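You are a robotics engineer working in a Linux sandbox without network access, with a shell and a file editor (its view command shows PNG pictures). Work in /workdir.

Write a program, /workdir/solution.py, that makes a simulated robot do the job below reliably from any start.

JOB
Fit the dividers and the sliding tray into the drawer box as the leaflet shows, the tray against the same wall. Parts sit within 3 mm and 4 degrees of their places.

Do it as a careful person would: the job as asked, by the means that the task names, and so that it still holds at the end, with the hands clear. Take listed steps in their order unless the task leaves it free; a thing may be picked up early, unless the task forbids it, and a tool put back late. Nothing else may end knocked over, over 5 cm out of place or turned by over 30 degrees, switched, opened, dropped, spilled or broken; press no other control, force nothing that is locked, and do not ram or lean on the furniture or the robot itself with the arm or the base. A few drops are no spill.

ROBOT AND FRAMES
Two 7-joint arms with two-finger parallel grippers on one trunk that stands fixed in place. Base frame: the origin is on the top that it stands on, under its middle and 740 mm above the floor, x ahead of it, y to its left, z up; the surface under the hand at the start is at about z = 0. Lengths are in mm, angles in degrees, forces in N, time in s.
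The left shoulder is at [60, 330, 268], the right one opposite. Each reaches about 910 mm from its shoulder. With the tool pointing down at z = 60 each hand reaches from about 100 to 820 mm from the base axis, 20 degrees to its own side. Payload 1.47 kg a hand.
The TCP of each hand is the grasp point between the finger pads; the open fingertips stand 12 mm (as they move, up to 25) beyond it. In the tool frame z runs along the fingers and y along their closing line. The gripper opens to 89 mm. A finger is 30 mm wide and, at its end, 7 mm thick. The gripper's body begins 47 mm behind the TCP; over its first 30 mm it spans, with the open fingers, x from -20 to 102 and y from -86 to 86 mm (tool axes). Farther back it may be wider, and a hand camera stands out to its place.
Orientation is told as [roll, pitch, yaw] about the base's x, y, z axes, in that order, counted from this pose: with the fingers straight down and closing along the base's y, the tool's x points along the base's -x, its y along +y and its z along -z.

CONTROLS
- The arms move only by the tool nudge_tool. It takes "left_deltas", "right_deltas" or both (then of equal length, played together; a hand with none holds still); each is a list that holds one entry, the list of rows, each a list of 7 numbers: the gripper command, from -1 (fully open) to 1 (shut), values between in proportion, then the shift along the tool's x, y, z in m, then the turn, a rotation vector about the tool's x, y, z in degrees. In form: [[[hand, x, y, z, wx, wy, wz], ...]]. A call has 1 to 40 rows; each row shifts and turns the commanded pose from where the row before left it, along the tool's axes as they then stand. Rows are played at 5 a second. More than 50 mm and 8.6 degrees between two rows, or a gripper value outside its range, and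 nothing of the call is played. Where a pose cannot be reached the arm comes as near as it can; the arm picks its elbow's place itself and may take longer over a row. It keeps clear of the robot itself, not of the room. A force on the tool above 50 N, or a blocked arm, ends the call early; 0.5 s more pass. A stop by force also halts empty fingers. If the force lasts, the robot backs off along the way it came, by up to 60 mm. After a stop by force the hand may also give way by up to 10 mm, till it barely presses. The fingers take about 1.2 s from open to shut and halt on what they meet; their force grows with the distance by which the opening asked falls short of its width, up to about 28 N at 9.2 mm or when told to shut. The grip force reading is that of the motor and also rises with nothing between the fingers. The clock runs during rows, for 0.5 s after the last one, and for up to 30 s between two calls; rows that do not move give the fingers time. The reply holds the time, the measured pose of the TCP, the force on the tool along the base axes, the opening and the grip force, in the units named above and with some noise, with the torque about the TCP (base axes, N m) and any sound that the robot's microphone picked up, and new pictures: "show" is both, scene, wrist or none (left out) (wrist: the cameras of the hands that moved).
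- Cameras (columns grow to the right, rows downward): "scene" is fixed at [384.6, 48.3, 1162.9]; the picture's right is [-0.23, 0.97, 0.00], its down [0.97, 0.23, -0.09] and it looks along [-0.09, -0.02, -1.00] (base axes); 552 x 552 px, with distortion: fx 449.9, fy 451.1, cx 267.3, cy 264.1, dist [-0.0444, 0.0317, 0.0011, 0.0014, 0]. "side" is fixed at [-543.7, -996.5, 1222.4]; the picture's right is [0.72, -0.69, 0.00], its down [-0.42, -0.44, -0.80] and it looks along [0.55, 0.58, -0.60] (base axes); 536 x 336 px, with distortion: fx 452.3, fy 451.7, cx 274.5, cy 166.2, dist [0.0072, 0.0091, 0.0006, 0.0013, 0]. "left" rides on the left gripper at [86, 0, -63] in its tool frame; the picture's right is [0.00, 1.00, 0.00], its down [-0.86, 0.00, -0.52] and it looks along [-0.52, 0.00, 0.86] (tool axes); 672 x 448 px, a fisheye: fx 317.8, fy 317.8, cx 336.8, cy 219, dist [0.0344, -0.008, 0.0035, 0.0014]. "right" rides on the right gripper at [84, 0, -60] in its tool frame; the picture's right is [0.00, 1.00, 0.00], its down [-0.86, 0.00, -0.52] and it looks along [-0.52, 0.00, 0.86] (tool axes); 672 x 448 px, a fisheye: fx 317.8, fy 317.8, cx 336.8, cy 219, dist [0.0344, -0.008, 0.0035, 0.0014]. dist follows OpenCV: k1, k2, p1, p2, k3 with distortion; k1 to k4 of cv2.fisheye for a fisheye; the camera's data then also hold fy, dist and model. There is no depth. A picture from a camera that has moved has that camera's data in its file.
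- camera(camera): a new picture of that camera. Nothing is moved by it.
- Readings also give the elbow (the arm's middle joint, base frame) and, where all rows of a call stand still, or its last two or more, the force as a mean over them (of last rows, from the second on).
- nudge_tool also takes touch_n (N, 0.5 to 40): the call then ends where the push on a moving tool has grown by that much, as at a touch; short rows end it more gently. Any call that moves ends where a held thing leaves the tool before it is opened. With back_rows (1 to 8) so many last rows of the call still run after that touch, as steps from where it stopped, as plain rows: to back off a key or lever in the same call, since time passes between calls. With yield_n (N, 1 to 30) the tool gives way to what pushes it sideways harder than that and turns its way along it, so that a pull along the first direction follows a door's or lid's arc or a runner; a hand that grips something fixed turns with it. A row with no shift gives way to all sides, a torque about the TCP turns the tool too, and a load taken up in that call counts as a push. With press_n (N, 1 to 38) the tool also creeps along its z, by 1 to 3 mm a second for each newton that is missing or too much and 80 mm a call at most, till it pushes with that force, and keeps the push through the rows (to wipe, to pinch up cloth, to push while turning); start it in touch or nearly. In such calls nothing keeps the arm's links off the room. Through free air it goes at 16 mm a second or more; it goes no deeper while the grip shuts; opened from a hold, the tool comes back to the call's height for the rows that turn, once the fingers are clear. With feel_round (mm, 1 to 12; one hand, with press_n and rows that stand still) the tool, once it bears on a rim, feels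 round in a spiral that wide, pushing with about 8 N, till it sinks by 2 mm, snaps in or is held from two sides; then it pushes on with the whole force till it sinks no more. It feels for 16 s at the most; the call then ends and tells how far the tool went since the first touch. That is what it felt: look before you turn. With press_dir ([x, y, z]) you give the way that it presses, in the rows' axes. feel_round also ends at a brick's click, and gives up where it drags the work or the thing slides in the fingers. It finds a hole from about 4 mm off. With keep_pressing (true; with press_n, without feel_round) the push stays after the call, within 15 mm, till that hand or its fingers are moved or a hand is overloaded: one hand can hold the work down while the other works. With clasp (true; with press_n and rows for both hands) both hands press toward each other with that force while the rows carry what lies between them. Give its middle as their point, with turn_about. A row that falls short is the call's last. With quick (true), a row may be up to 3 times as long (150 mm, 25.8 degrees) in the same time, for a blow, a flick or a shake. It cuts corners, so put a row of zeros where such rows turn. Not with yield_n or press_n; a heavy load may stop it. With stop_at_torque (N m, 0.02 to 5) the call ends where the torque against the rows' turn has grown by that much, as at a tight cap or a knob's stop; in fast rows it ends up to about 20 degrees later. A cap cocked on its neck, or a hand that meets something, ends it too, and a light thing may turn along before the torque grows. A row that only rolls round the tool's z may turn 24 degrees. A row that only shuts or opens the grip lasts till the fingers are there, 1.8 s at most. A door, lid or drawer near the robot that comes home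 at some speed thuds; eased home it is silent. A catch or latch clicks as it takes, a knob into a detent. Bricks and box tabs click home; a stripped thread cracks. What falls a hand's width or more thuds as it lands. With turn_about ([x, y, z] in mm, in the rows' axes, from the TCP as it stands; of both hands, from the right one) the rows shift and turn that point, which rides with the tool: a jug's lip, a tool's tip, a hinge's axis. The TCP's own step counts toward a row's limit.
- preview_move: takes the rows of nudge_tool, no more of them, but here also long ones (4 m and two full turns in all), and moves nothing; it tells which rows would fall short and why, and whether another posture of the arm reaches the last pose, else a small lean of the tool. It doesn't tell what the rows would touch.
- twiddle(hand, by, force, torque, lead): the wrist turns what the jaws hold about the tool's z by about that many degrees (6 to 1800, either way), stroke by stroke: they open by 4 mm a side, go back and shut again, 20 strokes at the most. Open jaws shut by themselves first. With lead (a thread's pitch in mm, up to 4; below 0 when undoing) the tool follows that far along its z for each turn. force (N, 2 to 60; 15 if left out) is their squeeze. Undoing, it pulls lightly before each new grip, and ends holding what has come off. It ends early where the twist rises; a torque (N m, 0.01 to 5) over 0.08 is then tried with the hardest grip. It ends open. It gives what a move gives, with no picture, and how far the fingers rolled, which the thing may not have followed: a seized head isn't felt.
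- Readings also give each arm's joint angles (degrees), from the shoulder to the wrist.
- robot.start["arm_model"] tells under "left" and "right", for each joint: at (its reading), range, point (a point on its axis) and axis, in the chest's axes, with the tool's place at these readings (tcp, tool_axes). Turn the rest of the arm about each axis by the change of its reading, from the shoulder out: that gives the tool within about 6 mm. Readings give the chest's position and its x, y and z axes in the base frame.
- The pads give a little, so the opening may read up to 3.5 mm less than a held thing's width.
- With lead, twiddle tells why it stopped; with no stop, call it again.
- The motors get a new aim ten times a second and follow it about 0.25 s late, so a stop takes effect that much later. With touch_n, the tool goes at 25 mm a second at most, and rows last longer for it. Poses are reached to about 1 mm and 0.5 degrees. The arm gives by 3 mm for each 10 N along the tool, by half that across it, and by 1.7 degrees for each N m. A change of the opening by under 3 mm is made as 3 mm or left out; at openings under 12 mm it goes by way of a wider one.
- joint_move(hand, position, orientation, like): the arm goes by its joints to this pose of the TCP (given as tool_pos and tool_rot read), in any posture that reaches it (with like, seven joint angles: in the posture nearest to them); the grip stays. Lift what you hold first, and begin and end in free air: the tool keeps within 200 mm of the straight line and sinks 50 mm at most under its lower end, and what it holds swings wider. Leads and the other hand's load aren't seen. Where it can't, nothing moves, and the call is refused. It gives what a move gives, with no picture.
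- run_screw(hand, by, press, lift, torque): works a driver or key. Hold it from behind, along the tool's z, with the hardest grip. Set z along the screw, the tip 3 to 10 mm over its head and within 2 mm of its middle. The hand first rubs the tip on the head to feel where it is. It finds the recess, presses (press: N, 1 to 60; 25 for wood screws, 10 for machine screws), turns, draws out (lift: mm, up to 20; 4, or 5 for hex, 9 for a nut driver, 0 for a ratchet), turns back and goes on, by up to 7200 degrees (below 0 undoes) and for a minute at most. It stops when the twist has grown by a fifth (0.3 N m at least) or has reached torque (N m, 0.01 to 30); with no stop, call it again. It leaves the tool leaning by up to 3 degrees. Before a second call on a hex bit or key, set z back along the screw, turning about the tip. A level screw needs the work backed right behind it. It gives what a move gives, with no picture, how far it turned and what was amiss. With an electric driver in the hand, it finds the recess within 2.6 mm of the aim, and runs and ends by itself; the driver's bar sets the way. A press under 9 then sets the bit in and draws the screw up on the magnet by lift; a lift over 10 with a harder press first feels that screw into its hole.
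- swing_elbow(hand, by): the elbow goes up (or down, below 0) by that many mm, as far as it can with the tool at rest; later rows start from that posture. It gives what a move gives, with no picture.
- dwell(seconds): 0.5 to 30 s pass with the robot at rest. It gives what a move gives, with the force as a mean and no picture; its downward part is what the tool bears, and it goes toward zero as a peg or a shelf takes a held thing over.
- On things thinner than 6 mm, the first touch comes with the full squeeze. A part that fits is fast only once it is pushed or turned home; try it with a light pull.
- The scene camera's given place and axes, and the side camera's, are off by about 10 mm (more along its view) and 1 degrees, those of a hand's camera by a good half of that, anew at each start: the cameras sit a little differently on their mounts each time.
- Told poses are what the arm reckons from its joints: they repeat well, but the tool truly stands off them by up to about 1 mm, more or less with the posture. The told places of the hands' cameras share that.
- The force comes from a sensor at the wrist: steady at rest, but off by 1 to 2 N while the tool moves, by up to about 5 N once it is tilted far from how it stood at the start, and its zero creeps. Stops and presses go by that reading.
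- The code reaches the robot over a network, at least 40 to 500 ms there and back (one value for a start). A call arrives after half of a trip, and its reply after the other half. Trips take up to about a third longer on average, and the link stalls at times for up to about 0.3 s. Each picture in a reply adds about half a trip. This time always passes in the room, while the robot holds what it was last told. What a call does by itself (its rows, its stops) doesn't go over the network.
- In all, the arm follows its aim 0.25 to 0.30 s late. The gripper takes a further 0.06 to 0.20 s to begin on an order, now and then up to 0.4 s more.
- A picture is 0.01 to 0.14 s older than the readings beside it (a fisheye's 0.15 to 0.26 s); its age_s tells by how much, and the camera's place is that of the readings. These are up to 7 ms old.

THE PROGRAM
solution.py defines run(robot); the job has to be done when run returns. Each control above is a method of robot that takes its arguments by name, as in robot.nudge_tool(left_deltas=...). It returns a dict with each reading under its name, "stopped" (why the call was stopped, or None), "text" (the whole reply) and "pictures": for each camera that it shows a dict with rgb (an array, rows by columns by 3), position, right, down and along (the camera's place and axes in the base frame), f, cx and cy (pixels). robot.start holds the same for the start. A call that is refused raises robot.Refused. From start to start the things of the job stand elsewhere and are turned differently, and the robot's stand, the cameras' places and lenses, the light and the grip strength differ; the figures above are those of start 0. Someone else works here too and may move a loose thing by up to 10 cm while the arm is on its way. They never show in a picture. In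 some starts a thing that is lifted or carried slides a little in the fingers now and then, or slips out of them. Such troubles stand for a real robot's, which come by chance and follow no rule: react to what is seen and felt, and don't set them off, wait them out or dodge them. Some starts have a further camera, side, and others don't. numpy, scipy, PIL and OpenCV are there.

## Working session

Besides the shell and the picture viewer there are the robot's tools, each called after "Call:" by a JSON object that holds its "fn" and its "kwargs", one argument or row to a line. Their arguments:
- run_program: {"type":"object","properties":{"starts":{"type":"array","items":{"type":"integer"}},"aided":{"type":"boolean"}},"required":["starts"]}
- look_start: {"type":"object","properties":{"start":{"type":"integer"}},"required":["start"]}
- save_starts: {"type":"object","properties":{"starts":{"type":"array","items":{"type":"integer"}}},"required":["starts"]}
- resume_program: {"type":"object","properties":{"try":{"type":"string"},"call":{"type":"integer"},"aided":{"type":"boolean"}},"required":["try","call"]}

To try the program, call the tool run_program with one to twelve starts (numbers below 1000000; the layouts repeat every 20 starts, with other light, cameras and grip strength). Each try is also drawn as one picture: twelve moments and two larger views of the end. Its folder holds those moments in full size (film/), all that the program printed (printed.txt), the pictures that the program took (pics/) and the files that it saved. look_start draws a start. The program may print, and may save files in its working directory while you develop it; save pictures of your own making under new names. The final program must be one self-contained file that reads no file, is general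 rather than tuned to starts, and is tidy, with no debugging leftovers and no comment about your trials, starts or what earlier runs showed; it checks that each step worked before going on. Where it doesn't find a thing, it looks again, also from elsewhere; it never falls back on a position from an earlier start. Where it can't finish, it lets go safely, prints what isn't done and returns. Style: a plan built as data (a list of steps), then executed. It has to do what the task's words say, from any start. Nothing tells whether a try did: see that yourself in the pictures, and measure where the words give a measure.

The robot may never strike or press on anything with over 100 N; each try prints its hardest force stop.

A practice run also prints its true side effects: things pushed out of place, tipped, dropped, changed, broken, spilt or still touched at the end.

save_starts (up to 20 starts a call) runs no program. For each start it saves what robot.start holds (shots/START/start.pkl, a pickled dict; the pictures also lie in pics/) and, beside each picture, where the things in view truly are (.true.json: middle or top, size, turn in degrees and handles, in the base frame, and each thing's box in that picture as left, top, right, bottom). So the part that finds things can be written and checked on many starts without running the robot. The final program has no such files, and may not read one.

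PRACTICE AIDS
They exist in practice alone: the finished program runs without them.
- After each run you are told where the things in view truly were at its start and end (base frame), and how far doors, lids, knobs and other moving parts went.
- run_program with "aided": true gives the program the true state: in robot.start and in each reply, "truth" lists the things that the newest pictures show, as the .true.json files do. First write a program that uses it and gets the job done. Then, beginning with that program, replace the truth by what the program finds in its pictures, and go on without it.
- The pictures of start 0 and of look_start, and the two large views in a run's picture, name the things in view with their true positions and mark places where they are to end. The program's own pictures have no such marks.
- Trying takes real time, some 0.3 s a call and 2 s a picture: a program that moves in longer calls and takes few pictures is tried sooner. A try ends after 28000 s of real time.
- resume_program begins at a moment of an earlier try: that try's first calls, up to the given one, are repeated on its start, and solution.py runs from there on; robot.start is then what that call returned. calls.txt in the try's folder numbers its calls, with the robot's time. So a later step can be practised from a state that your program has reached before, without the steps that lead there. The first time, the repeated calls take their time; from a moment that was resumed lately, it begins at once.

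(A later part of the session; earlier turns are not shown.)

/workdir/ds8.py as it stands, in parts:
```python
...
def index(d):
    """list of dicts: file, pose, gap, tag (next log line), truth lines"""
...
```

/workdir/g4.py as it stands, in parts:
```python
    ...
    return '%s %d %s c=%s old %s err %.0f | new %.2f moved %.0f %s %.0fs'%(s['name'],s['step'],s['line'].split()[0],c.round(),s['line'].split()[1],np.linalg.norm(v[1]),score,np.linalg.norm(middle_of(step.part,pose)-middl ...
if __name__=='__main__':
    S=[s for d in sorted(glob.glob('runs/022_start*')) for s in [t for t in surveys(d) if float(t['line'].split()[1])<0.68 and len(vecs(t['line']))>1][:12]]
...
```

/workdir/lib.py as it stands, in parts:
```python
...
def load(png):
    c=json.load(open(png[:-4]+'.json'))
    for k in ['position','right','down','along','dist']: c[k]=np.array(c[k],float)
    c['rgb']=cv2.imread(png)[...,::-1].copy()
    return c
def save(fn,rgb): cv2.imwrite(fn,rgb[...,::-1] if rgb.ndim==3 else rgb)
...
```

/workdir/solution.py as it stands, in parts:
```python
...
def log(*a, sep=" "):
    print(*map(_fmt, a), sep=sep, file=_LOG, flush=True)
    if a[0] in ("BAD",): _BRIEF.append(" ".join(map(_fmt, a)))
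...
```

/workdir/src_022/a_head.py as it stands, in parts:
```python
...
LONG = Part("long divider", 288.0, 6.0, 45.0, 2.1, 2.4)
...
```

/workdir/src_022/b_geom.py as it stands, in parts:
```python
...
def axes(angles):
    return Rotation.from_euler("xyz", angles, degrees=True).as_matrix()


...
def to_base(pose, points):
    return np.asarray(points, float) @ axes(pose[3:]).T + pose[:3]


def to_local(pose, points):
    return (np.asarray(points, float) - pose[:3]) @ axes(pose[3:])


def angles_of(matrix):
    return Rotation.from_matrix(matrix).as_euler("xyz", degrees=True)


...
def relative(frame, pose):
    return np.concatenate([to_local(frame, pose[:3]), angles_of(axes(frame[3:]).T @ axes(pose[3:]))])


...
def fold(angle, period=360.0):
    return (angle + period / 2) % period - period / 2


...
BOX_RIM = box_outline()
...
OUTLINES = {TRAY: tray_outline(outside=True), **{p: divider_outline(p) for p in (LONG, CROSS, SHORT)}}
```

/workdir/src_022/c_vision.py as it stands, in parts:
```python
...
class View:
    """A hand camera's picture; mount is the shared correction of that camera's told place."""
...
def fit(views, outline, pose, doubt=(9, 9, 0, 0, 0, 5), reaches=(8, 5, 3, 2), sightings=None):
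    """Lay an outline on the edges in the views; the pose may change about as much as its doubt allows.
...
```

View /workdir/runs/024_start208/film.png

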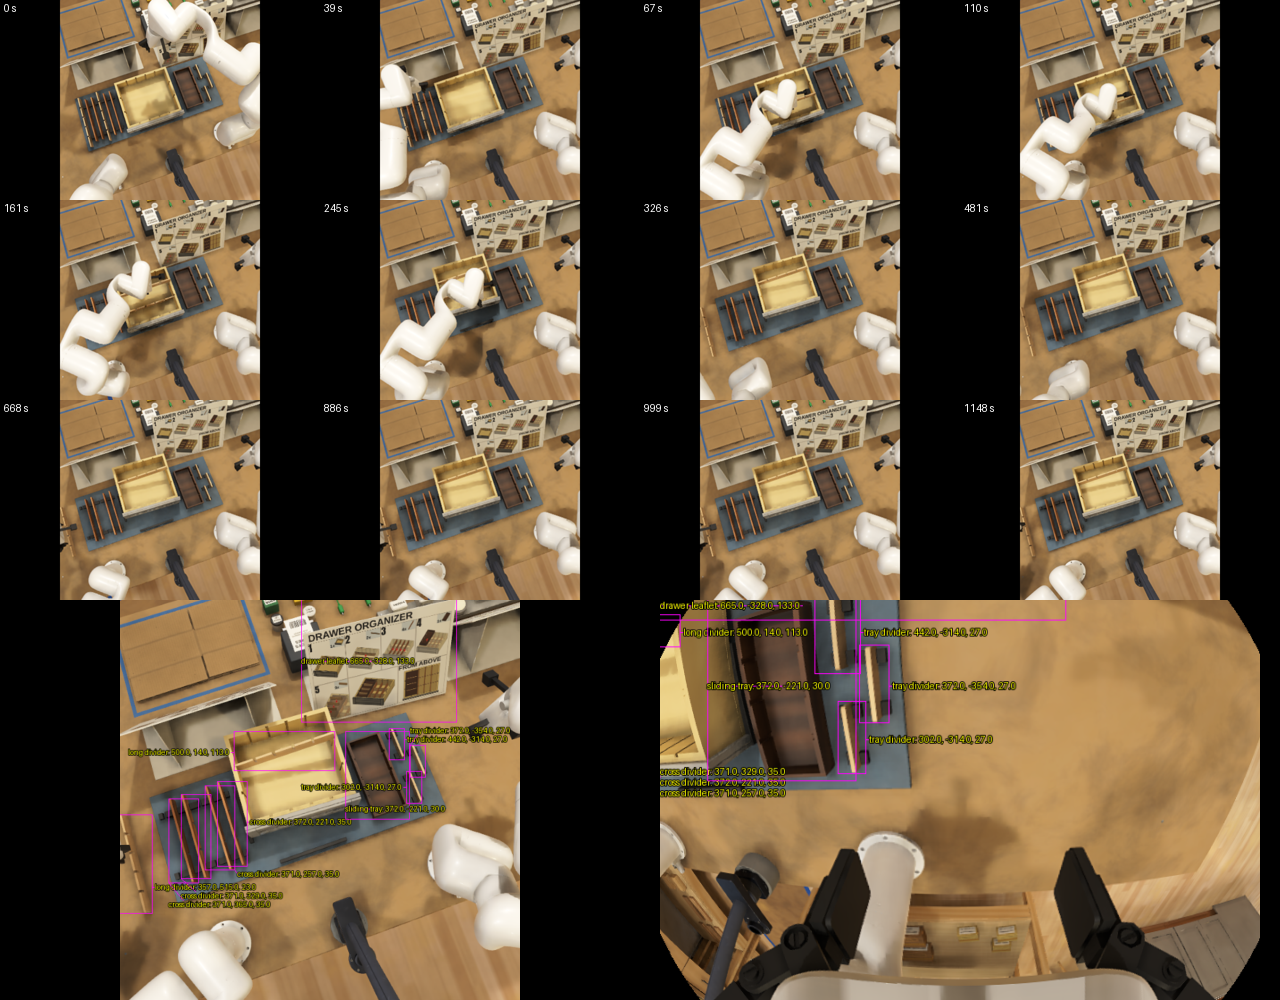

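```bash
cd /workdir && grep -n "" runs/024_start208/log.txt | sed 's/  */ /g' | cut -c1-230 | sed -n '135,225p' | sed 's/stopped in row \([0-9]*\) (left hand): the force on the tool changed.*/TOUCH \1/'
```

```text
135: . l [414.06 401.19 194. 0. 0. 179.95] err [ 0.04 0.01 -0.2 0. -0.2 0.05] f [ 0. 0.2 -0.5] [-0.04 0.01 0. ] gap 20.00 t 135.50 
136: . l [414.06 401.19 112. 0. 0. 179.95] err [ 0.24 -0.09 -0.1 0. -0.1 0.05] f [ 0.1 0. -0.7] [-0.01 0.02 0. ] gap 20.00 t 137.20 PIC 
137:close [370.93 399.66 57. 0. 0. 180.05] 1.00 1.00 [-0.25 -0.64 0. 0. 0. 0.1 ]
138: . l [370.93 399.66 88.94 0. 0. 180.05] err [ 0.07 -0.46 -0.24 0. 0. 0.05] f [ 0.2 0. -0.5] [-0.01 0.03 0. ] gap 20.00 t 138.60 
139: . l [370.97 399.43 60.06 0. 0. 180.07] err [ 0.03 0.37 -0.16 0. -0.1 -0.07] f [ 0.1 0.2 -0.3] [-0.03 0.01 0. ] gap 20.00 t 140.70 
140: . l [370.98 399.62 59.98 0. -0.05 180.04] err [ 0.32 0.68 0.02 -0.1 0.35 -0.04] f [ 0. 2.5 -0.6] [ 0.09 0.03 -0.01] gap 6.10 t 142.60 PIC 
141:held [370.93 398.9 57. 0. 0. 180. ] 1.00 0.00 [ 0. -0.76 0. 0. 0. -0.05] [ 0.38 1.41 -3. 0.1 -0.3 -0. ]
142: . l [371.14 399.96 84.99 -0.05 0.12 180.02] err [ 0.16 -0.86 0.01 0.05 0.17 -0.02] f [-0.3 -0.3 -0.8] [ 0.05 -0.04 -0.01] gap 6.10 t 144.30 
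143: . l [371.22 399.53 182.22 -0.03 0.21 180.01] err [-0.72 -0.03 -0.32 0.12 -0.01 -0.01] f [-0.2 0.2 -1.5] [-0.03 -0.03 -0.01] gap 6.10 t 145.80 
144: . l [422.29 -18.95 182.22 -0.1 0.3 90.17] err [ 0.31 -0.65 -0.22 -0.2 0. -0.17] f [ 0.2 -0.2 -1.2] [ 0.02 0.03 -0.01] gap 6.10 t 149.90 PIC 
145:host box [382.46 21.72 103.61 0. 0. 0.1 ] 0.91 1.00 [ 1.69 -1.46 -0.39 0. 0. -0.07]
146: . l [423.86 21.42 170. -0.1 0.3 90.1 ] err [-0.36 0.08 -0.5 0.2 -0.1 -0. ] f [-0.6 -0.3 -0.9] [ 0.05 -0.09 -0.01] gap 6.10 t 151.30 
147:offer [ 0.08 0.36 -0.5 0.2 -0.1 -0. ]
148: . l [423.86 21.42 152.5 -0.1 0.3 90.1 ] err [-0.26 -0.02 -0.6 0.2 -0.2 -0. ] f [-0.1 -0.1 -0.9] [ 0.01 -0.02 0. ] gap 6.10 t 153.00 
149: . l [423.86 21.42 150.6 -0.1 0.3 90.1 ] err [-0.16 -0.52 0.9 -0.3 0. -0.1 ] f [-0.1 -1.5 0.3] [ 0.03 -0.06 -0.04] gap 6.10 t 154.50 
150:probe [-1.21 -0.51 1.19] [ 0.05 -0.04 -0.03]
151:probe [-1.21 -0.51 1.19] [ 0.05 -0.04 -0.03]
152: . l [423.86 21.42 149. -0.1 0.3 90.1 ] err [ 0.34 -0.72 2.5 -0.3 0. -0.1 ] f [-1.8 -1.3 4.8] [ 0.04 0.02 -0.01] gap 6.10 t 156.00 
153:probe [-1.03 1.16 5.7 ] [ 0.05 -0.04 -0. ]
154:STIR 2.20 -0.50
155: . l [424.03 21.06 150.25 -0.25 0.3 90.05] err [-0.23 -0.46 0.85 0.25 0.1 -0.15] f [-1.5 -1.7 3.5] [ 0.1 0.02 -0.15] gap 6.10 t 160.80 
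156:probe [-1.43 0.9 4.39] [ 0.06 -0.12 -0.14]
157:STIR 3.40 -0.90
158: . l [423.92 20.83 150.68 -0.13 0.35 89.98] err [-0.92 1.27 -1.68 0.43 0.15 0.12] f [-3. 1.6 0.5] [ 0.02 0.12 -0.11] gap 6.10 t 165.50 
159:probe [1.89 2.4 1.4 ] [ 0.09 0.12 -0.1 ]
160: . l [423.46 21.47 147.4 0.09 0.42 90.04] err [-0.66 0.83 -0.2 0.21 0.18 0.06] f [-3.2 2.2 1.5] [-0.06 0.09 -0.11] gap 6.10 t 167.00 
161:probe [2.48 2.61 2.41] [ 0.05 0.23 -0.1 ]
162:probe [2.48 2.61 2.41] [ 0.05 0.23 -0.1 ]
163: . l [423.46 21.47 145.8 0.09 0.42 90.04] err [-0.56 0.53 -0.6 0.31 0.08 0.06] f [-4.2 2.8 1.8] [-0.04 0.2 -0.09] gap 6.10 t 168.50 
164:probe [3.08 3.61 2.7 ] [ 0.11 0.24 -0.08]
165:probe [3.08 3.61 2.7 ] [ 0.11 0.24 -0.08]
166: . l [423.46 21.47 141.8 0.09 0.42 90.04] err [-0.46 0.33 -1. 0.11 -0.32 -0.04] f [-4.2 1.9 1.1] [ 0.03 0.13 -0.03] gap 6.10 t 170.00 
167:probe [2.2 3.61 1.99] [ 0.04 0.13 -0.02]
168:probe [2.2 3.61 1.99] [ 0.04 0.13 -0.02]
169: . l [423.46 21.47 137.8 0.09 0.42 90.04] err [-0.56 0.23 -0.4 0.11 -0.32 -0.04] f [-3.8 2.1 0.6] [-0.01 0.17 -0.02] gap 6.10 t 171.50 
170:probe [2.4 3.21 1.49] [ 0.1 0.18 -0.01]
171:probe [2.4 3.21 1.49] [ 0.1 0.18 -0.01]
172: . l [423.18 21.58 65. 0.14 0.26 90.02] err [-0.28 0.32 71.4 -0.04 0.14 -0.02] f [-2.5 1.2 -0.3] [0.02 0.11 0. ] gap 6.10 t 172.60 TOUCH 2
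173:sunk 68.40
174: . l [422.9 21.9 134.8 0.1 0.4 90. ] err [0.1 0. 1.3 0.1 0. 0.1] f [-6.5 3.5 2. ] [ 0.02 0.22 -0.15] gap 6.10 t 173.50 
175: . l [422.95 21.9 135.45 0.15 0.4 90.05] err [-0.15 0. -0.25 0.05 0. 0.15] f [-5.5 2.8 0.5] [ 0.04 0.25 -0.15] gap 6.10 t 178.20 
176: . l [422.88 21.9 65. 0.18 0.4 90.12] err [-0.07 0.4 69.6 -0.38 -0.1 0.07] f [-2.7 1.4 -0.7] [ 0.11 0.06 -0.18] gap 6.10 t 179.30 TOUCH 2
177:sunk 66.60
178: . l [422.8 22.3 133. -0.2 0.3 90.2] err [0.2 0.1 1.1 0.4 0.2 0. ] f [-7.5 6.1 3.6] [-0.05 0.17 -0.19] gap 6.10 t 180.20 
179: . l [422.9 22.35 133.55 0. 0.4 90.2 ] err [-0.1 -0.25 -0.45 0.1 0. 0. ] f [-6.7 5.2 2.3] [ 0.06 0.19 -0.17] gap 6.10 t 184.90 
180: . l [422.85 22.23 65. 0.05 0.4 90.2 ] err [-0.45 1.17 53.6 0.05 0.1 0. ] f [ 0.6 -0.3 -6.7] [ 0.16 -0.02 0.02] gap 6.10 t 186.80 TOUCH 6
181:sunk 50.60
182: . l [422.4 23.4 117. 0.1 0.5 90.2] err [ 0. -0.1 1.9 -0.1 0. -0.1] f [-0.5 0.1 -4.3] [ 0.14 0. -0.03] gap 6.10 t 187.70 
183: . l [422.4 23.35 117.95 0.05 0.5 90.15] err [ 0.1 -0.35 1.15 -0.05 -0.1 -0.05] f [ 0.3 -0.3 -0.4] [ 0.17 0.02 -0.05] gap 6.10 t 192.50 
184: . l [422.45 23.18 65. 0.03 0.45 90.12] err [ 0.05 -0.18 53.9 -0.03 -0.05 -0.03] f [ 0.6 -0.4 -0.3] [ 0.14 0.05 -0.06] gap 6.10 t 193.70 TOUCH 3
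185:sunk 50.90
186: . l [422.5 23. 117.3 0. 0.4 90.1] err [0. 0. 1.6 0. 0. 0. ] f [-0.4 0.2 2.1] [ 0.13 0.04 -0.06] gap 6.10 t 194.60 
187: . l [422.5 23. 118.1 0. 0.4 90.1] err [-0.1 0.1 -0.2 0. 0. 0. ] f [ 1. -1.3 0.2] [ 0.14 -0.02 -0.04] gap 6.10 t 199.30 
188: . l [422.45 23.05 65. 0. 0.4 90.1 ] err [-0.05 0.15 52.4 0. 0.1 0. ] f [ 0.6 -0.6 -0.9] [ 0.05 -0.04 -0.05] gap 6.10 t 200.60 TOUCH 3
189:sunk 49.40
190:TROUBLE the long divider does not go down
191: . l [422.4 23.2 264. 0. 0.5 90.1] err [ 0.6 -0.8 1.1 0. 0.1 0.1] f [ 0.2 -0.4 -0.7] [0.05 0.02 0. ] gap 0.00 t 202.50 stopped in row 5 (left hand): the held thing left the tool; the commanded pose is now the 
192:TROUBLE the part slipped out of the fingers
193: . l [423. 22.4 274. 0. 0.6 90.2] err [-0.3 0.1 -0.5 0. 0. 0. ] f [-0.4 -0.6 -0.3] [ 0.09 -0.07 -0.01] gap 0.00 t 203.40 
194: . l [442.03 261.82 274. 0. 0. 180.1 ] err [ 0.27 0.28 0.3 0.2 0. -0.2 ] f [ 0.1 -0.3 -0.7] [ 0.04 0.01 -0.01] gap 0.00 t 206.90 PIC 
195: . l [441.82 381.82 274. 0. 0. 180.1 ] err [ 0.48 -0.02 0.5 0.1 0. 0.1 ] f [-0.2 -0.6 -0.4] [ 0.08 -0.03 -0.02] gap 0.00 t 208.80 PIC 
196: long divider [349.92 364.56 56.1 0. 0. 0.02] 0.95 0.67 False False
197: long divider [350.98 328.36 56.24 0. 0. -0.02] 1.00 0.50 False False
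198: long divider [351.51 256.28 56.43 0. 0. 0.01] 0.90 0.67 False False
199: long divider [351.16 220.16 56.28 0. 0. 0.06] 0.89 0.67 False False
200: long divider [434.41 328.35 56.23 0. 0. -0.01] 0.72 0.00 False False
201: long divider [437.45 364.61 56.09 0. 0. 0.05] 0.71 0.00 False False
202: long divider [447.91 220.13 56.06 0. 0. 0.01] 0.70 0.00 False False
203: long divider [441.91 256.31 56.4 0. 0. -0.02] 0.69 0.00 False False
204: . l [360. -17.2 264. 0. 0. 90. ] err [ 0.3 -0.2 -1.3 -0.2 0. 0.1] f [-0.2 -0.4 -0.1] [ 0.05 -0.04 0. ] gap 88.70 t 213.10 PIC 
205: . l [390. 22.4 264. 0. 0. 180. ] err [-0.1 0.4 -0.6 0.1 -0.1 -0.2] f [ 0. -0.4 -0.3] [ 0.05 0.01 -0.01] gap 88.70 t 216.70 PIC 
206: . l [465. -56.8 264. 0. 0. 180. ] err [-0.1 -0.3 -0.3 -0.4 -0.1 0.3] f [ 0. -0.3 -0.5] [ 0.03 0.01 -0.01] gap 88.70 t 218.50 PIC 
207: . l [465. 101.6 264. 0. 0. 180. ] err [-0.1 -0.1 -0.2 0. -0.1 -0.2] f [ 0.2 -0.6 -0.5] [ 0.08 0.04 -0.01] gap 88.70 t 220.50 PIC 
208: . l [430. 62. 264. 0. 0. 270.] err [ 0.2 0.3 -0.3 0.1 -0.1 -0.1] f [-0.2 -0.5 -0.5] [ 0.06 -0.02 -0.02] gap 88.70 t 224.10 PIC 
209:loose 0.61 [419.6 14.78 79.67 0.21 0.13 87.84] lean 0.24
210: . l [360. -14.37 194. 0. 0. 90. ] err [ 0.1 -0.23 0.7 0.2 0. 0.3 ] f [-0.2 -0.2 -0.7] [ 0.02 -0.03 -0.02] gap 88.70 t 244.60 PIC 
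211: . l [390. 14.73 194. 0. 0. 180. ] err [ 0.2 0.17 0.7 -0.1 -0.1 0.2 ] f [ 0. -0.3 -0.7] [ 0.04 0. -0.01] gap 88.70 t 248.20 PIC 
212: . l [465. -43.47 194. 0. 0. 180. ] err [-0.2 -0.03 0.2 0. 0.2 0.1 ] f [-0.3 -0.1 -0.5] [ 0.02 -0.04 -0.01] gap 88.70 t 250.00 PIC 
213: . l [465. 72.93 194. 0. 0. 180. ] err [0. 0.67 0.6 0. 0.2 0.1 ] f [ 0. -0.2 -0.5] [ 0.04 0.01 -0.01] gap 88.70 t 251.80 PIC 
214: . l [430. 43.83 194. 0. 0. 270. ] err [-0.1 -0.23 0.3 -0.2 0.1 0. ] f [ 0.2 -0.2 -0.8] [ 0.03 0.04 -0.01] gap 88.70 t 255.40 PIC 
215:LOOSE 0.70 [419.5 14.04 78.92 -0.37 0.11 -92.26] lean 0.38
216:grip Grip(side='top', hand=array([419.51, 14.03, 81.86, 0.37, -0.11, 87.74]), hold=array([ 0. , 0. , -2.94, 0. , 0. , 0. ]), thickness=6.0, opening=22.0, spare=15.0, plain=np.True_)
217: . l [429.95 43.72 264. -0.1 0.05 270. ] err [-0.45 -0.32 0.3 0. -0.15 -0.1 ] f [-0.3 -0.4 -0.7] [ 0.06 -0.04 -0.01] gap 22.30 t 273.00 
218: . l [419.8 13.93 264. 0.37 -0.11 87.74] err [ 0.3 -0.73 0.2 -0.07 0.01 -0.04] f [-0.1 -0.3 -0.3] [ 0.05 0. -0.01] gap 22.30 t 278.40 
219: . l [419.8 13.93 166.86 0.37 -0.11 87.74] err [ 0. 0.07 -0.16 -0.07 -0.09 0.16] f [ 0.1 -0.4 -0.2] [ 0.07 0.01 -0.01] gap 22.30 t 279.80 
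220: . l [419.8 13.93 126.86 0.37 -0.11 87.74] err [-0.3 0.47 -0.16 -0.07 -0.09 0.16] f [-0.1 -0.1 -0.2] [ 0.01 -0.01 -0.01] gap 22.30 t 282.30 
221: . l [419.8 13.93 126.86 0.37 -0.11 87.74] err [-0.2 0.37 0.04 -0.07 0.01 0.16] f [ 0.1 -0.2 -0.3] [ 0.02 0.02 -0.01] gap 22.30 t 283.40 
222: . l [419.51 14.03 81.86 0.37 -0.11 87.74] err [-0.41 -0.23 -0.26 0.13 -0.09 -0.34] f [ 0.4 -0.3 -0.2] [ 0.04 0.06 -0.01] gap 22.30 t 286.70 
223: . l [419.31 13.92 81.73 0.43 -0.16 87.57] err [-0.01 -0.12 -0.03 -0.03 -0.04 0.03] f [ 0.8 -0.7 -0.3] [ 0.1 -0.04 0.09] gap 6.10 t 288.70 
224:taken top [-0.24 0.2 -0.16 0.03 -0.09 -0.14] 6.10
225: . l [419.3 13.86 131.72 0.42 -0.18 87.59] err [ 0.1 -0.16 0.08 -0.02 -0.02 0.01] f [ 0.5 -0.5 -1.1] [0.02 0. 0.05] gap 6.10 t 291.60 
```

View /workdir/runs/024_start208/film/05_245s.png

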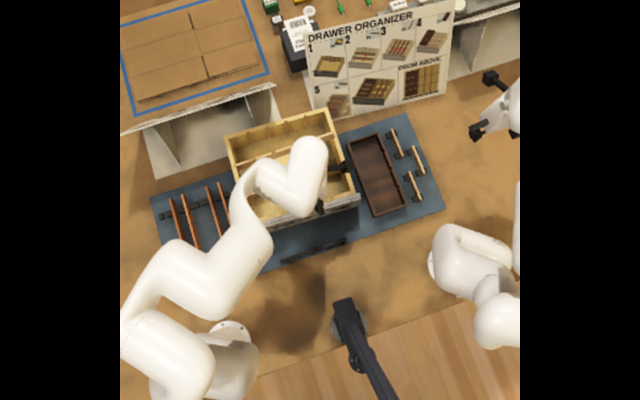

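```bash
cd /workdir && grep -l "yield_n" ex/*.py runs/*/solution.py | head -20; grep -n "force\[:2\]" ex/*.py src_01[1-4]/*.py | head; grep -E "^(calibrated|sighting|box seen)" runs/024_start208/log.txt; cat > h1.py <<'EOF'
import glob,re,sys,numpy as np
np.set_printoptions(precision=1,suppress=True,linewidth=200)
def vecs(l): return [np.array(v.split(),float) for v in re.findall(r'\[([-\d. e+]*)\]',l)]
for d in sorted(sum([glob.glob(f'runs/{n}_start*') for n in sys.argv[1:]],[])):
    out=d[5:]; step=None; hold=None; pr=None; done=False
    for l in open(d+'/log.txt'):
        if l.startswith('=== step'): step=int(l.split()[2]); done=False
        elif l.startswith('held'): hold=vecs(l)[-1]
        elif l.startswith('probe'): pr=vecs(l)[0]
        elif l.startswith('sunk') and not done and step<6:
            done=True; out+=' | %4.1f:%4.1f,%4.1f'%(hold[1],pr[0],pr[1])
    print(out)
EOF
python3 h1.py 022 024
```

```text
box seen [371.28  24.83  98.03   0.26   0.28   0.34] 1.00 0.92
sighting [371.91  24.07  97.7    0.35   0.26   0.27] 1.00 0.99
sighting [372.25  24.32  97.49   0.26   0.3    0.25] 0.99 0.98
sighting [372.31  23.65  98.24   0.3    0.24   0.31] 1.00 1.00
sighting [381.38  31.3   98.28   0.25  -0.27   0.4 ] 1.00 0.98
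sighting [382.12  32.12  98.2    0.25  -0.47   0.31] 1.00 0.88
sighting [379.71  14.43  98.17  -0.31   0.25   0.19] 1.00 0.99
calibrated [380.85  23.   104.     0.     0.     0.1 ] 0.99 0.97 [ 0.83 -3.4  -9.71  0.24  0.14  0.3 ]
022_start164 |  0.8: 3.2, 3.2 |  0.9: 2.4, 2.4 |  1.3: 1.0, 2.4 |  0.8: 0.1, 0.1 |  0.6: 5.6, 0.3 |  0.6:-0.3, 0.4
022_start165 |  0.7: 0.3,-0.1 |  1.2:-0.2, 3.8 |  0.9: 0.7, 1.4 |  0.7:-0.2,-3.0 |  0.6:-0.2, 0.7 |  0.8:-0.5, 0.9
022_start166 |  0.6: 0.0, 3.9 |  0.6:-1.4, 3.8 |  0.3: 0.0, 0.1 |  0.4: 0.2,-0.3 |  0.2:-0.1,-0.4 |  0.4: 0.0, 0.1
022_start167 |  1.1:-0.1, 3.7 |  1.3: 0.3, 5.8 |  1.3:-0.2,-0.2 |  1.7: 0.4, 2.8 |  1.3:-0.3, 3.7 |  1.3: 0.1, 0.5
022_start168 | -0.5:-0.3, 0.4 | -0.3: 0.2,-0.6 | -0.5:-0.1,-0.2 | -0.1:-0.2, 1.1 | -0.3:-0.1, 3.1 | -0.1:-0.1, 0.0
022_start169 |  0.6: 0.4, 0.0 |  0.9:-0.1, 0.6 |  0.7: 0.2, 0.2 |  0.7:-0.3,-0.4 |  0.6:-0.6, 2.7 |  1.1:-0.2,-0.0
022_start170 | -0.5:-0.2,-4.5 | -0.5:-0.6, 0.1 | -0.7: 0.3,-0.2 | -0.6: 0.2,-0.8
022_start171 |  0.4: 2.7,-0.2 |  0.7: 3.5, 0.2 |  0.4: 0.2,-0.0 |  0.6: 0.1, 0.5 |  0.6:-0.0,-0.4 |  0.7: 0.3, 0.3
022_start172 |  0.1:-0.7,-2.7 |  0.1: 0.1,-4.2 | -0.0:-0.6, 2.6 |  0.1: 0.1, 0.2 |  0.1:-0.0, 2.5 |  0.3: 2.3, 1.7
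022_start173 |  0.5: 0.1, 0.4 |  0.7: 2.5, 0.5 |  0.8:-0.1, 0.1 |  0.4:-0.4,-0.3 |  0.8: 0.1, 2.9 |  1.0:-0.1, 1.1
024_start200 |  0.1: 0.5,-3.2 |  0.0:-0.6,-1.9 |  0.2: 5.4, 0.9 |  0.3:-0.4, 2.9 |  0.3:-0.1, 2.6 |  0.1: 0.0, 0.3
024_start201 |  0.6: 0.4, 5.5 |  0.6: 0.6, 5.3 |  0.8:-0.0, 3.6 |  0.5:-0.3, 0.3 |  0.4: 0.3, 2.6 |  0.6:-0.1, 0.2
024_start202 | -0.8: 0.1, 0.0 | -0.6: 0.1,-0.5 | -0.3: 0.2,-0.1 | -0.5:-0.0,-0.1 | -1.2:-0.4,-2.4 | -0.9: 0.2, 0.3
024_start203 | -0.8: 0.7,-3.2 | -0.6: 0.9,-3.0 | -0.3:-0.1, 0.6 | -0.8:-0.2,-1.0 | -0.7: 5.7,-2.4 | -0.6: 0.2,-0.1
024_start204 |  0.6:-0.3, 3.2 |  0.7: 0.6, 3.8 |  0.9: 0.5, 1.8 |  0.6:-0.4,-3.1 |  0.3:-0.0,-0.4 |  0.6:-0.2, 0.5
024_start205 |  0.8: 0.0, 0.6 |  0.7: 0.1, 2.8 |  0.9: 0.2, 2.7 |  1.1:-0.5, 2.4 |  0.7:-0.2, 2.1 |  0.9:-0.2,-0.3
024_start206 |  0.3: 0.0, 3.8 |  0.2: 0.6, 4.8 |  0.1: 0.1, 0.3 |  0.2:-0.5,-0.4 |  0.3: 0.3,-0.4 |  0.2: 0.5, 0.1
024_start207 |  0.5: 0.7, 3.7 |  0.5: 0.3, 4.6 |  0.3:-0.0, 0.1 |  0.5:-0.0, 0.9 |  0.4:-0.7, 2.9 |  0.1: 0.1, 0.0
024_start208 |  1.4: 2.8, 5.0 |  1.4: 2.4, 3.2
024_start209 | -0.9: 0.4,-1.0 | -0.7:-0.3,-3.3 | -0.3: 0.2, 0.1 | -0.5: 0.1,-0.0 | -0.5: 0.2,-0.8 | -0.6:-0.2,-0.5
024_start210 | -0.5: 0.1,-3.1 | -0.3: 0.1, 0.2 | -0.4:-0.7, 5.5 | -0.6: 0.1,-0.1 | -0.4:-0.1, 0.7 | -0.3: 0.2, 0.6
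024_start211 |  0.8:-1.0, 3.9 |  0.8: 0.2, 4.7 |  0.8:-0.3, 4.4 |  0.6:-0.1, 0.7 |  0.7: 0.1, 3.4 |  0.5: 0.2, 0.4
```

```bash
cd /workdir && grep -E "^(TRUE|host|held)" runs/022_start167/log.txt | head -20; ls runs | sed 's/_.*//' | uniq -c | tr '\n' ' '; grep -c "^TRUE held" runs/01[1-5]_*/log.txt | awk -F: '{print substr($1,6,3),$2}' | sort | uniq -c | tr '\n' ';'
```

```text
held [371.69 341.07  57.     0.     0.   179.92] 1.00 0.00 [ 0.   -0.82  0.    0.    0.    0.04] [ 0.1   1.14 -2.89  0.3   0.1  -0.08]
TRUE held long divider [  0.54   0.38 -25.5 ] hold [ 0.1   1.14 -2.89  0.3   0.1  -0.08] -90.00 0
TRUE host sliding tray [371.0, -171.0, 30.0] -90.00
TRUE host drawer box [371.0, 74.0, 62.0] -90.00
host box [381.67  73.65 103.74   0.     0.    -0.04] 0.89 0.98 [-0.32  0.4  -0.26  0.    0.    0.01]
held [371.59 449.55  57.     0.     0.   179.8 ] 1.00 0.00 [ 0.   -0.78  0.    0.    0.   -0.1 ] [-0.4   1.34 -3.2  -0.2   0.1  -0.1 ]
TRUE held long divider [ -0.08   0.46 -25.9 ] hold [-0.4   1.34 -3.2  -0.2   0.1  -0.1 ] -90.00 0
TRUE host sliding tray [371.0, -171.0, 30.0] -90.00
TRUE host drawer box [373.0, 74.0, 62.0] -90.00
host box [382.71  73.54 103.59   0.     0.    -0.04] 0.93 0.98 [ 1.04 -0.1  -0.41  0.    0.    0.  ]
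held [371.53 304.94  57.     0.     0.   179.94] 1.00 0.00 [ 0.   -1.1   0.    0.    0.    0.05] [ 0.17  1.28 -6.5   0.2   0.   -0.16]
TRUE held cross divider [ -0.    -0.35 -29.  ] hold [ 0.17  1.28 -6.5   0.2   0.   -0.16] 0.00 0
TRUE host sliding tray [371.0, -171.0, 30.0] -90.00
TRUE host drawer box [373.0, 74.0, 62.0] -90.00
host box [383.63  73.26 103.97   0.     0.    -0.09] 1.00 0.88 [ 0.92 -0.28 -0.03  0.    0.   -0.05]
held [371.86 376.73  57.     0.     0.   179.92] 1.00 0.00 [ 0.   -1.36  0.    0.    0.    0.09] [-0.36  1.68 -2.59  0.2   0.1  -0.08]
TRUE held cross divider [ -0.14   0.1  -24.7 ] hold [-0.36  1.68 -2.59  0.2   0.1  -0.08] 0.00 0
TRUE host sliding tray [372.0, -171.0, 30.0] -90.00
TRUE host drawer box [373.0, 74.0, 62.0] -90.00
host box [383.49  73.59 104.18   0.     0.    -0.01] 1.00 0.96 [-0.14  0.33  0.18  0.    0.    0.08]
      1 002       1 003       1 004       1 005      12 006       3 007      12 008       1 009       1 010       6 011      12 012      12 013      12 014       1 015      12 016      10 017       1 018       1 019       1 020       1 021      10 022       1 023      12 024       1 011 12;      1 011 14;      1 011 15;      2 011 2;      1 011 3;      2 012 1;      3 012 11;      1 012 13;      1 012 14;      2 012 16;      1 012 17;      1 012 5;      1 012 6;     11 013 10;      1 013 11;      3 014 0;      2 014 3;      3 014 4;      4 014 9;      1 015 0;
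```

```bash
cd /workdir && cat > h2.py <<'EOF'
import glob,re,sys,numpy as np
np.set_printoptions(precision=2,suppress=True,linewidth=200)
def vecs(l): return [np.array(v.replace(',',' ').split(),float) for v in re.findall(r'\[([-\d., e+]*)\]',l)]
R=[]
for d in sorted(sum([glob.glob(f'runs/{n}_start*') for n in ('012','013','014','016','017','022')],[])):
    th=None; pending=None; step=-1; fresh=False; mount={}
    for l in open(d+'/log.txt'):
        if l.startswith('=== step'): step=int(l.split()[2]); fresh=False
        elif l.startswith('held'): fresh=True
        elif l.startswith('taken'): fresh=False
        elif l.startswith('  .'): hand=vecs(l)[0]; arm=l.split()[1]
        elif l.startswith('calibrated'): mount[arm]=vecs(l)[-1]; cal=vecs(l)[0]
        elif l.startswith('TRUE held'): th=vecs(l); tb=tt=None
        elif l.startswith('TRUE host drawer box'): tb=vecs(l)[0]+(10,0,0)
        elif l.startswith('TRUE host sliding'): tt=vecs(l)[0]
        elif l.startswith('host') and th is not None:
            t=tb if l.split()[1]=='box' else tt
            if t is not None and fresh and len(th[1])==6:
                c,s=np.cos(np.radians(hand[5])),np.sin(np.radians(hand[5])); Rt=np.array([[c,s],[-s,c]])
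                eh=Rt@(t[:2]-vecs(l)[0][:2])
                pending=[int(d[-3:].strip('t').strip('r') or 0),step,*th[0][:2],*th[1][:2],*eh,np.nan,np.nan,*mount[arm]]; R.append(pending)
            th=None
        elif l.startswith('probe') and pending: pending[8:10]=vecs(l)[0][:2]
        elif l.startswith('sunk'): pending=None
R=np.array(R); np.save('tmp/h2.npy',R)
for name,steps in (('long',(0,1)),('cross',(2,3,4,5)),('tray',(6,)),('short',(7,8,9))):
    r=R[np.isin(R[:,1],steps)]; r=r[np.abs(r[:,2:4]-r[:,4:6]).max(1)<4]
    e=r[:,2:4]-r[:,4:6]-r[:,6:8]
    print(name,len(r),'place err mean',e.mean(0),'sd',e.std(0),'| true held',r[:,2:4].mean(0),r[:,2:4].std(0),'hold',r[:,4:6].mean(0),r[:,4:6].std(0),'e_host',r[:,6:8].mean(0),r[:,6:8].std(0))
    h=r[:,5]-(48*np.sign(r[:,5]) if name=='tray' else 0)
    k=np.polyfit(h,e[:,1],1); print('   err_y vs hold_y',k,'resid %.2f'%np.std(e[:,1]-np.polyval(k,h)),' rms now %.2f'%np.sqrt(np.mean(e[:,1]**2)),'rms hold=0 %.2f'%np.sqrt(np.mean((e[:,1]+h)**2)), 'true_y vs hold',np.polyfit(h,r[:,3],1),'ehost vs hold',np.polyfit(h,r[:,7],1))
    ok=~np.isnan(r[:,9])
    if ok.sum()>5: print('   force_y vs hold',np.polyfit(h[ok],r[ok,9],1),'corr %.2f'%np.corrcoef(h[ok],r[ok,9])[0,1],' force vs err corr %.2f'%np.corrcoef(e[ok,1],r[ok,9])[0,1],ok.sum())
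EOF
python3 h2.py
```

```text
long 101 place err mean [ 0.16 -0.12] sd [0.98 0.92] | true held [-0.11 -0.08] [0.74 0.47] hold [0.07 0.13] [0.31 0.66] e_host [-0.34 -0.09] [0.72 0.71]
   err_y vs hold_y [-0.92  0.  ] resid 0.69  rms now 0.93 rms hold=0 0.69 true_y vs hold [ 0.18 -0.1 ] ehost vs hold [ 0.1 -0.1]
   force_y vs hold [2.42 0.09] corr 0.66  force vs err corr -0.72 93
cross 129 place err mean [-0.06 -0.33] sd [0.54 0.59] | true held [-0.24  0.03] [0.87 0.4 ] hold [0.09 0.15] [0.32 0.66] e_host [-0.27  0.21] [0.68 0.74]
   err_y vs hold_y [-0.19 -0.3 ] resid 0.58  rms now 0.68 rms hold=0 0.81 true_y vs hold [0.   0.03] ehost vs hold [-0.81  0.33]
   force_y vs hold [0.41 0.24] corr 0.29  force vs err corr -0.31 97
tray 23 place err mean [ 0.33 -0.09] sd [0.48 0.55] | true held [ -0.07 -48.04] [0.56 0.41] hold [ -0.02 -47.94] [0.35 0.36] e_host [-0.38 -0.01] [0.47 0.39]
   err_y vs hold_y [-0.72 -0.04] resid 0.48  rms now 0.55 rms hold=0 0.49 true_y vs hold [  0.32 -48.05] ehost vs hold [ 0.04 -0.01]
   force_y vs hold [ 0.04 -0.03] corr 0.07  force vs err corr -0.15 15
short 0 place err mean [nan nan] sd [nan nan] | true held [nan nan] [nan nan] hold [nan nan] [nan nan] e_host [nan nan] [nan nan]/workdir/h2.py:29: RuntimeWarning: Mean of empty slice.
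  print(name,len(r),'place err mean',e.mean(0),'sd',e.std(0),'| true held',r[:,2:4].mean(0),r[:,2:4].std(0),'hold',r[:,4:6].mean(0),r[:,4:6].std(0),'e_host',r[:,6:8].mean(0),r[:,6:8].std(0))
numpy/_core/_methods.py:136: RuntimeWarning: invalid value encountered in divide
  ret = um.true_divide(
numpy/_core/_methods.py:222: RuntimeWarning: Degrees of freedom <= 0 for slice
  ret = _var(a, axis=axis, dtype=dtype, out=out, ddof=ddof,
numpy/_core/_methods.py:180: RuntimeWarning: invalid value encountered in divide
  arrmean = um.true_divide(arrmean, div, out=arrmean,
numpy/_core/_methods.py:211: RuntimeWarning: invalid value encountered in divide
  ret = um.true_divide(
Traceback (most recent call last):
  File "/workdir/h2.py", line 31, in <module>
    k=np.polyfit(h,e[:,1],1); print('   err_y vs hold_y',k,'resid %.2f'%np.std(e[:,1]-np.polyval(k,h)),' rms now %.2f'%np.sqrt(np.mean(e[:,1]**2)),'rms hold=0 %.2f'%np.sqrt(np.mean((e[:,1]+h)**2)), 'true_y vs hold',np.polyfit(h,r[:,3],1),'ehost vs hold',np.polyfit(h,r[:,7],1))
TypeError: expected non-empty vector for x
```

```bash
cd /workdir && cat > h3.py <<'EOF'
from sv import *
import sys
for d in sys.argv[1:]:
    pics=[p for p in sorted(glob.glob(d+'/pics/*.png')) if '/000_' not in p]; k=0; print(d)
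    for l in open(d+'/log.txt'):
        if l.startswith('  .') and ' PIC' in l:
            v=vecs(l); pose=v[0]+v[1]; p=lib.load(pics[k]); k+=1
            A=np.stack([p[n] for n in ('right','down','along')],1)
            print(pose,to_local(pose,p['position']),angles_of(axes(pose[3:]).T@A))
            if k>=13: break
EOF
python3 h3.py runs/024_start208 runs/024_start209
```

```text
runs/024_start208
[440.5  -0.3 320.1  -0.2   0.  180.2] [-86.3    1.08  64.6 ] [148.79  -0.03  90.01]
[417.  -34.8 234.3   0.2  -0.1 180.3] [-86.29   0.98  64.35] [148.89  -0.03  90.04]
[416.1  85.3 234.2   0.2  -0.1 180.3] [-85.88   0.98  64.75] [148.9   -0.04  90.03]
[416.3  24.6 158.5   0.    0.  180.3] [-85.8    0.95  64.4 ] [148.84  -0.02  89.98]
[372.3 -40.  158.9  -0.1  -0.1  90.3] [-87.29   0.04  64.65] [148.88  -0.01  89.98]
[336.9 -40.8 233.8  -0.1  -0.1  90.3] [-86.99   0.04  64.75] [148.86   0.02  90.03]
[370.7  90.1 212.8   0.   -0.1 270.4] [-85.19   0.1   64.85] [148.89  -0.01  90.01]
[440.3 262.8 273.7   0.2  -0.2 180.2] [-86.07   0.83  64.8 ] [148.83   0.    90.05]
[439.2 383.2 273.8  -0.3   0.  180.3] [-86.19   1.21  64.61] [148.84  -0.02  89.97]
[413.2 293.  112.2   0.3  -0.1 180.1] [-86.19   1.09  64.55] [148.89   0.01  90.04]
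[370.5 292.1  60.5  -0.3   0.1 180.1] [-86.01   1.11  64.46] [148.86   0.01  89.99]
[342.1 -17.8 183.   -0.2   0.3  89.9] [-87.54   0.12  64.74] [148.86  -0.04  90.06]
[441.  263.2 273.6   0.   -0.2 180.1] [-85.97   0.75  64.8 ] [148.82  -0.05  89.96]
runs/024_start209
[440.4  -0.3 320.3  -0.2   0.  179.9] [-85.5   -0.17  64.4 ] [148.82  -0.11  89.99]
[431.9 -30.3 233.9   0.    0.  180.2] [-85.4  -0.4  64. ] [148.89  -0.09  90.04]
[431.1  89.9 233.4   0.1   0.  180.3] [-85.4   -0.44  64.3 ] [148.87  -0.01  89.95]
[432.   28.9 159.    0.    0.  180.2] [-85.7  -0.8  64.2] [148.87  -0.09  90.  ]
[388.  -35.5 159.3   0.2   0.2  90.5] [-85.93   0.37  63.8 ] [148.87   0.06  90.02]
[352.2 -35.9 234.4  -0.2  -0.2  90.6] [-86.07   0.58  64.  ] [148.93   0.06  89.96]
[387.4  93.7 213.7   0.1   0.  270.3] [-86.51  -0.64  64.2 ] [148.85  -0.    90.02]
[440.1 266.1 273.7   0.1  -0.1 180.1] [-85.49  -0.04  64.25] [148.89  -0.01  89.94]
[439.3 385.9 274.8   0.1  -0.1 180.1] [-85.69  -0.04  63.95] [148.85  -0.02  90.  ]
[425.9 296.4 112.1  -0.2   0.  180.2] [-85.4   -0.33  64.4 ] [148.89  -0.01  90.  ]
[369.3 294.6  60.3   0.2   0.2 180.2] [-85.33  -0.48  64.2 ] [148.92  -0.01  89.96]
[340.3 -29.7 182.2   0.    0.2  90.2] [-85.72   0.6   64.  ] [148.9   -0.01  89.95]
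[439.8 266.4 274.1   0.    0.1 180. ] [-85.61  -0.5   64.05] [148.89  -0.09  90.02]
```

```bash
cd /workdir && cat > h4.py <<'EOF'
from sv import *
import sys
from multiprocessing import Pool
cv2.setNumThreads(1)
def work(d):
    pics=[p for p in sorted(glob.glob(d+'/pics/*.png')) if '/000_' not in p]; k=0; recs=[]; cal=None; helds=[]; tb=None
    for l in open(d+'/log.txt'):
        w=l.split()
        if l.startswith('  .') and ' PIC' in l:
            v=vecs(l); last=(pics[k],v[0]+v[1],float(w[w.index('gap')+1])); k+=1
        elif l.startswith('sighting') and cal is None: recs.append((last,vecs(l)[0]))
        elif l.startswith('calibrated') and cal is None: cal=vecs(l)[0]
        elif l.startswith('close'): close=vecs(l)[0]
        elif l.startswith('held') and len(helds)<2: helds.append((last,close))
    out=[]
    for tied in (0,1):
        mount=np.zeros(6); lens=to_local(recs[0][0][1],lib.load(recs[0][0][0])['position'])
        def view(r):
            p=dict(lib.load(r[0]))
            if tied: p['position']=to_base(r[1],lens)
            return View(p,mount,r[1],r[2])
        views=[view(r) for r,_ in recs]
        s=[fit([v],BOX_RIM,p,(10,10,8,1,1,2)).pose for v,(_,p) in zip(views,recs)]
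        f=fit(views,BOX_RIM,cal,(15,15,0.3,0,0,5),(30,5,3,2),s)
        hs=[relative(r[1],fit([view(r)],OUTLINES[LONG],c,(0,4,0,0,0,2)).pose)[1] for r,c in helds]
        out.append([f.pose[0]-381,fold(f.pose[1]-24,50),f.side,np.mean(hs)])
    print(d[5:],np.array(out[0]),np.array(out[1]),flush=True)
    return out
if __name__=='__main__':
    with Pool(2) as p: R=np.array(p.map(work,sorted(glob.glob('runs/02[24]_start*')),1))
    print('mean',R.mean(0)); print('sd',R.std(0))
EOF
python3 h4.py
```

```text
022_start165 [-0.45 -0.72  0.95  0.96] [-0.08 -0.33  0.96  0.61]
022_start164 [-0.14 -0.65  0.96  0.81] [ 0.18 -0.08  0.94  0.06]
022_start166 [ 0.09 -0.59  0.93  0.59] [-0.79 -0.65  0.91  0.69]
022_start167 [ 0.98 -0.76  0.98  1.24] [ 0.15 -0.12  0.98  0.61]
022_start168 [ 0.44  1.18  0.99 -0.43] [-0.17  0.59  0.99  0.  ]
022_start169 [-0.31  0.04  0.96  0.79] [-0.    1.02  0.96 -0.3 ]
022_start170 [-0.09  1.13  0.99 -0.52] [-0.27  0.23  0.98  0.46]
022_start171 [-1.11 -0.22  0.99  0.55] [-0.38  0.53  0.97  0.32]
022_start172 [-0.44 -0.14  0.98  0.07] [ 0.31 -0.32  0.98  0.15]
022_start173 [ 0.6  -0.21  0.96  0.61] [ 0.79  0.61  0.96 -0.21]
024_start200 [-1.48  0.4   0.92  0.05] [-0.97  0.02  0.94  0.36]
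024_start201 [ 0.52 -0.53  0.99  0.6 ] [-0.56 -0.04  1.    0.07]
024_start202 [ 0.66  0.79  0.97 -0.71] [0.22 0.05 0.97 0.18]
024_start203 [-0.73  0.37  0.99 -0.73] [ 0.12  0.52  0.98 -0.62]
024_start204 [-0.08 -0.17  0.98  0.62] [0.26 0.58 0.98 0.3 ]
024_start205 [-0.2  -0.26  0.95  0.75] [-0.59  0.46  0.95 -0.31]
024_start206 [ 0.58 -0.21  0.98  0.24] [-0.43  0.    0.97  0.36]
024_start207 [-0.11  0.71  0.97  0.49] [-0.81  0.97  0.97 -0.07]
024_start208 [-0.15 -1.    0.99  1.41] [-0.02 -0.05  0.96  0.29]
024_start209 [-0.57  1.66  0.99 -0.8 ] [ 0.12  1.35  0.99 -0.58]
024_start210 [ 0.39  0.81  0.96 -0.43] [ 0.58  0.14  0.96 -0.  ]
024_start211 [1.18 0.12 0.94 0.81] [0.19 0.28 0.93 0.03]
mean [[-0.02  0.08  0.97  0.32]
 [-0.1   0.26  0.97  0.11]]
sd [[0.64 0.7  0.02 0.64]
 [0.45 0.47 0.02 0.35]]
```

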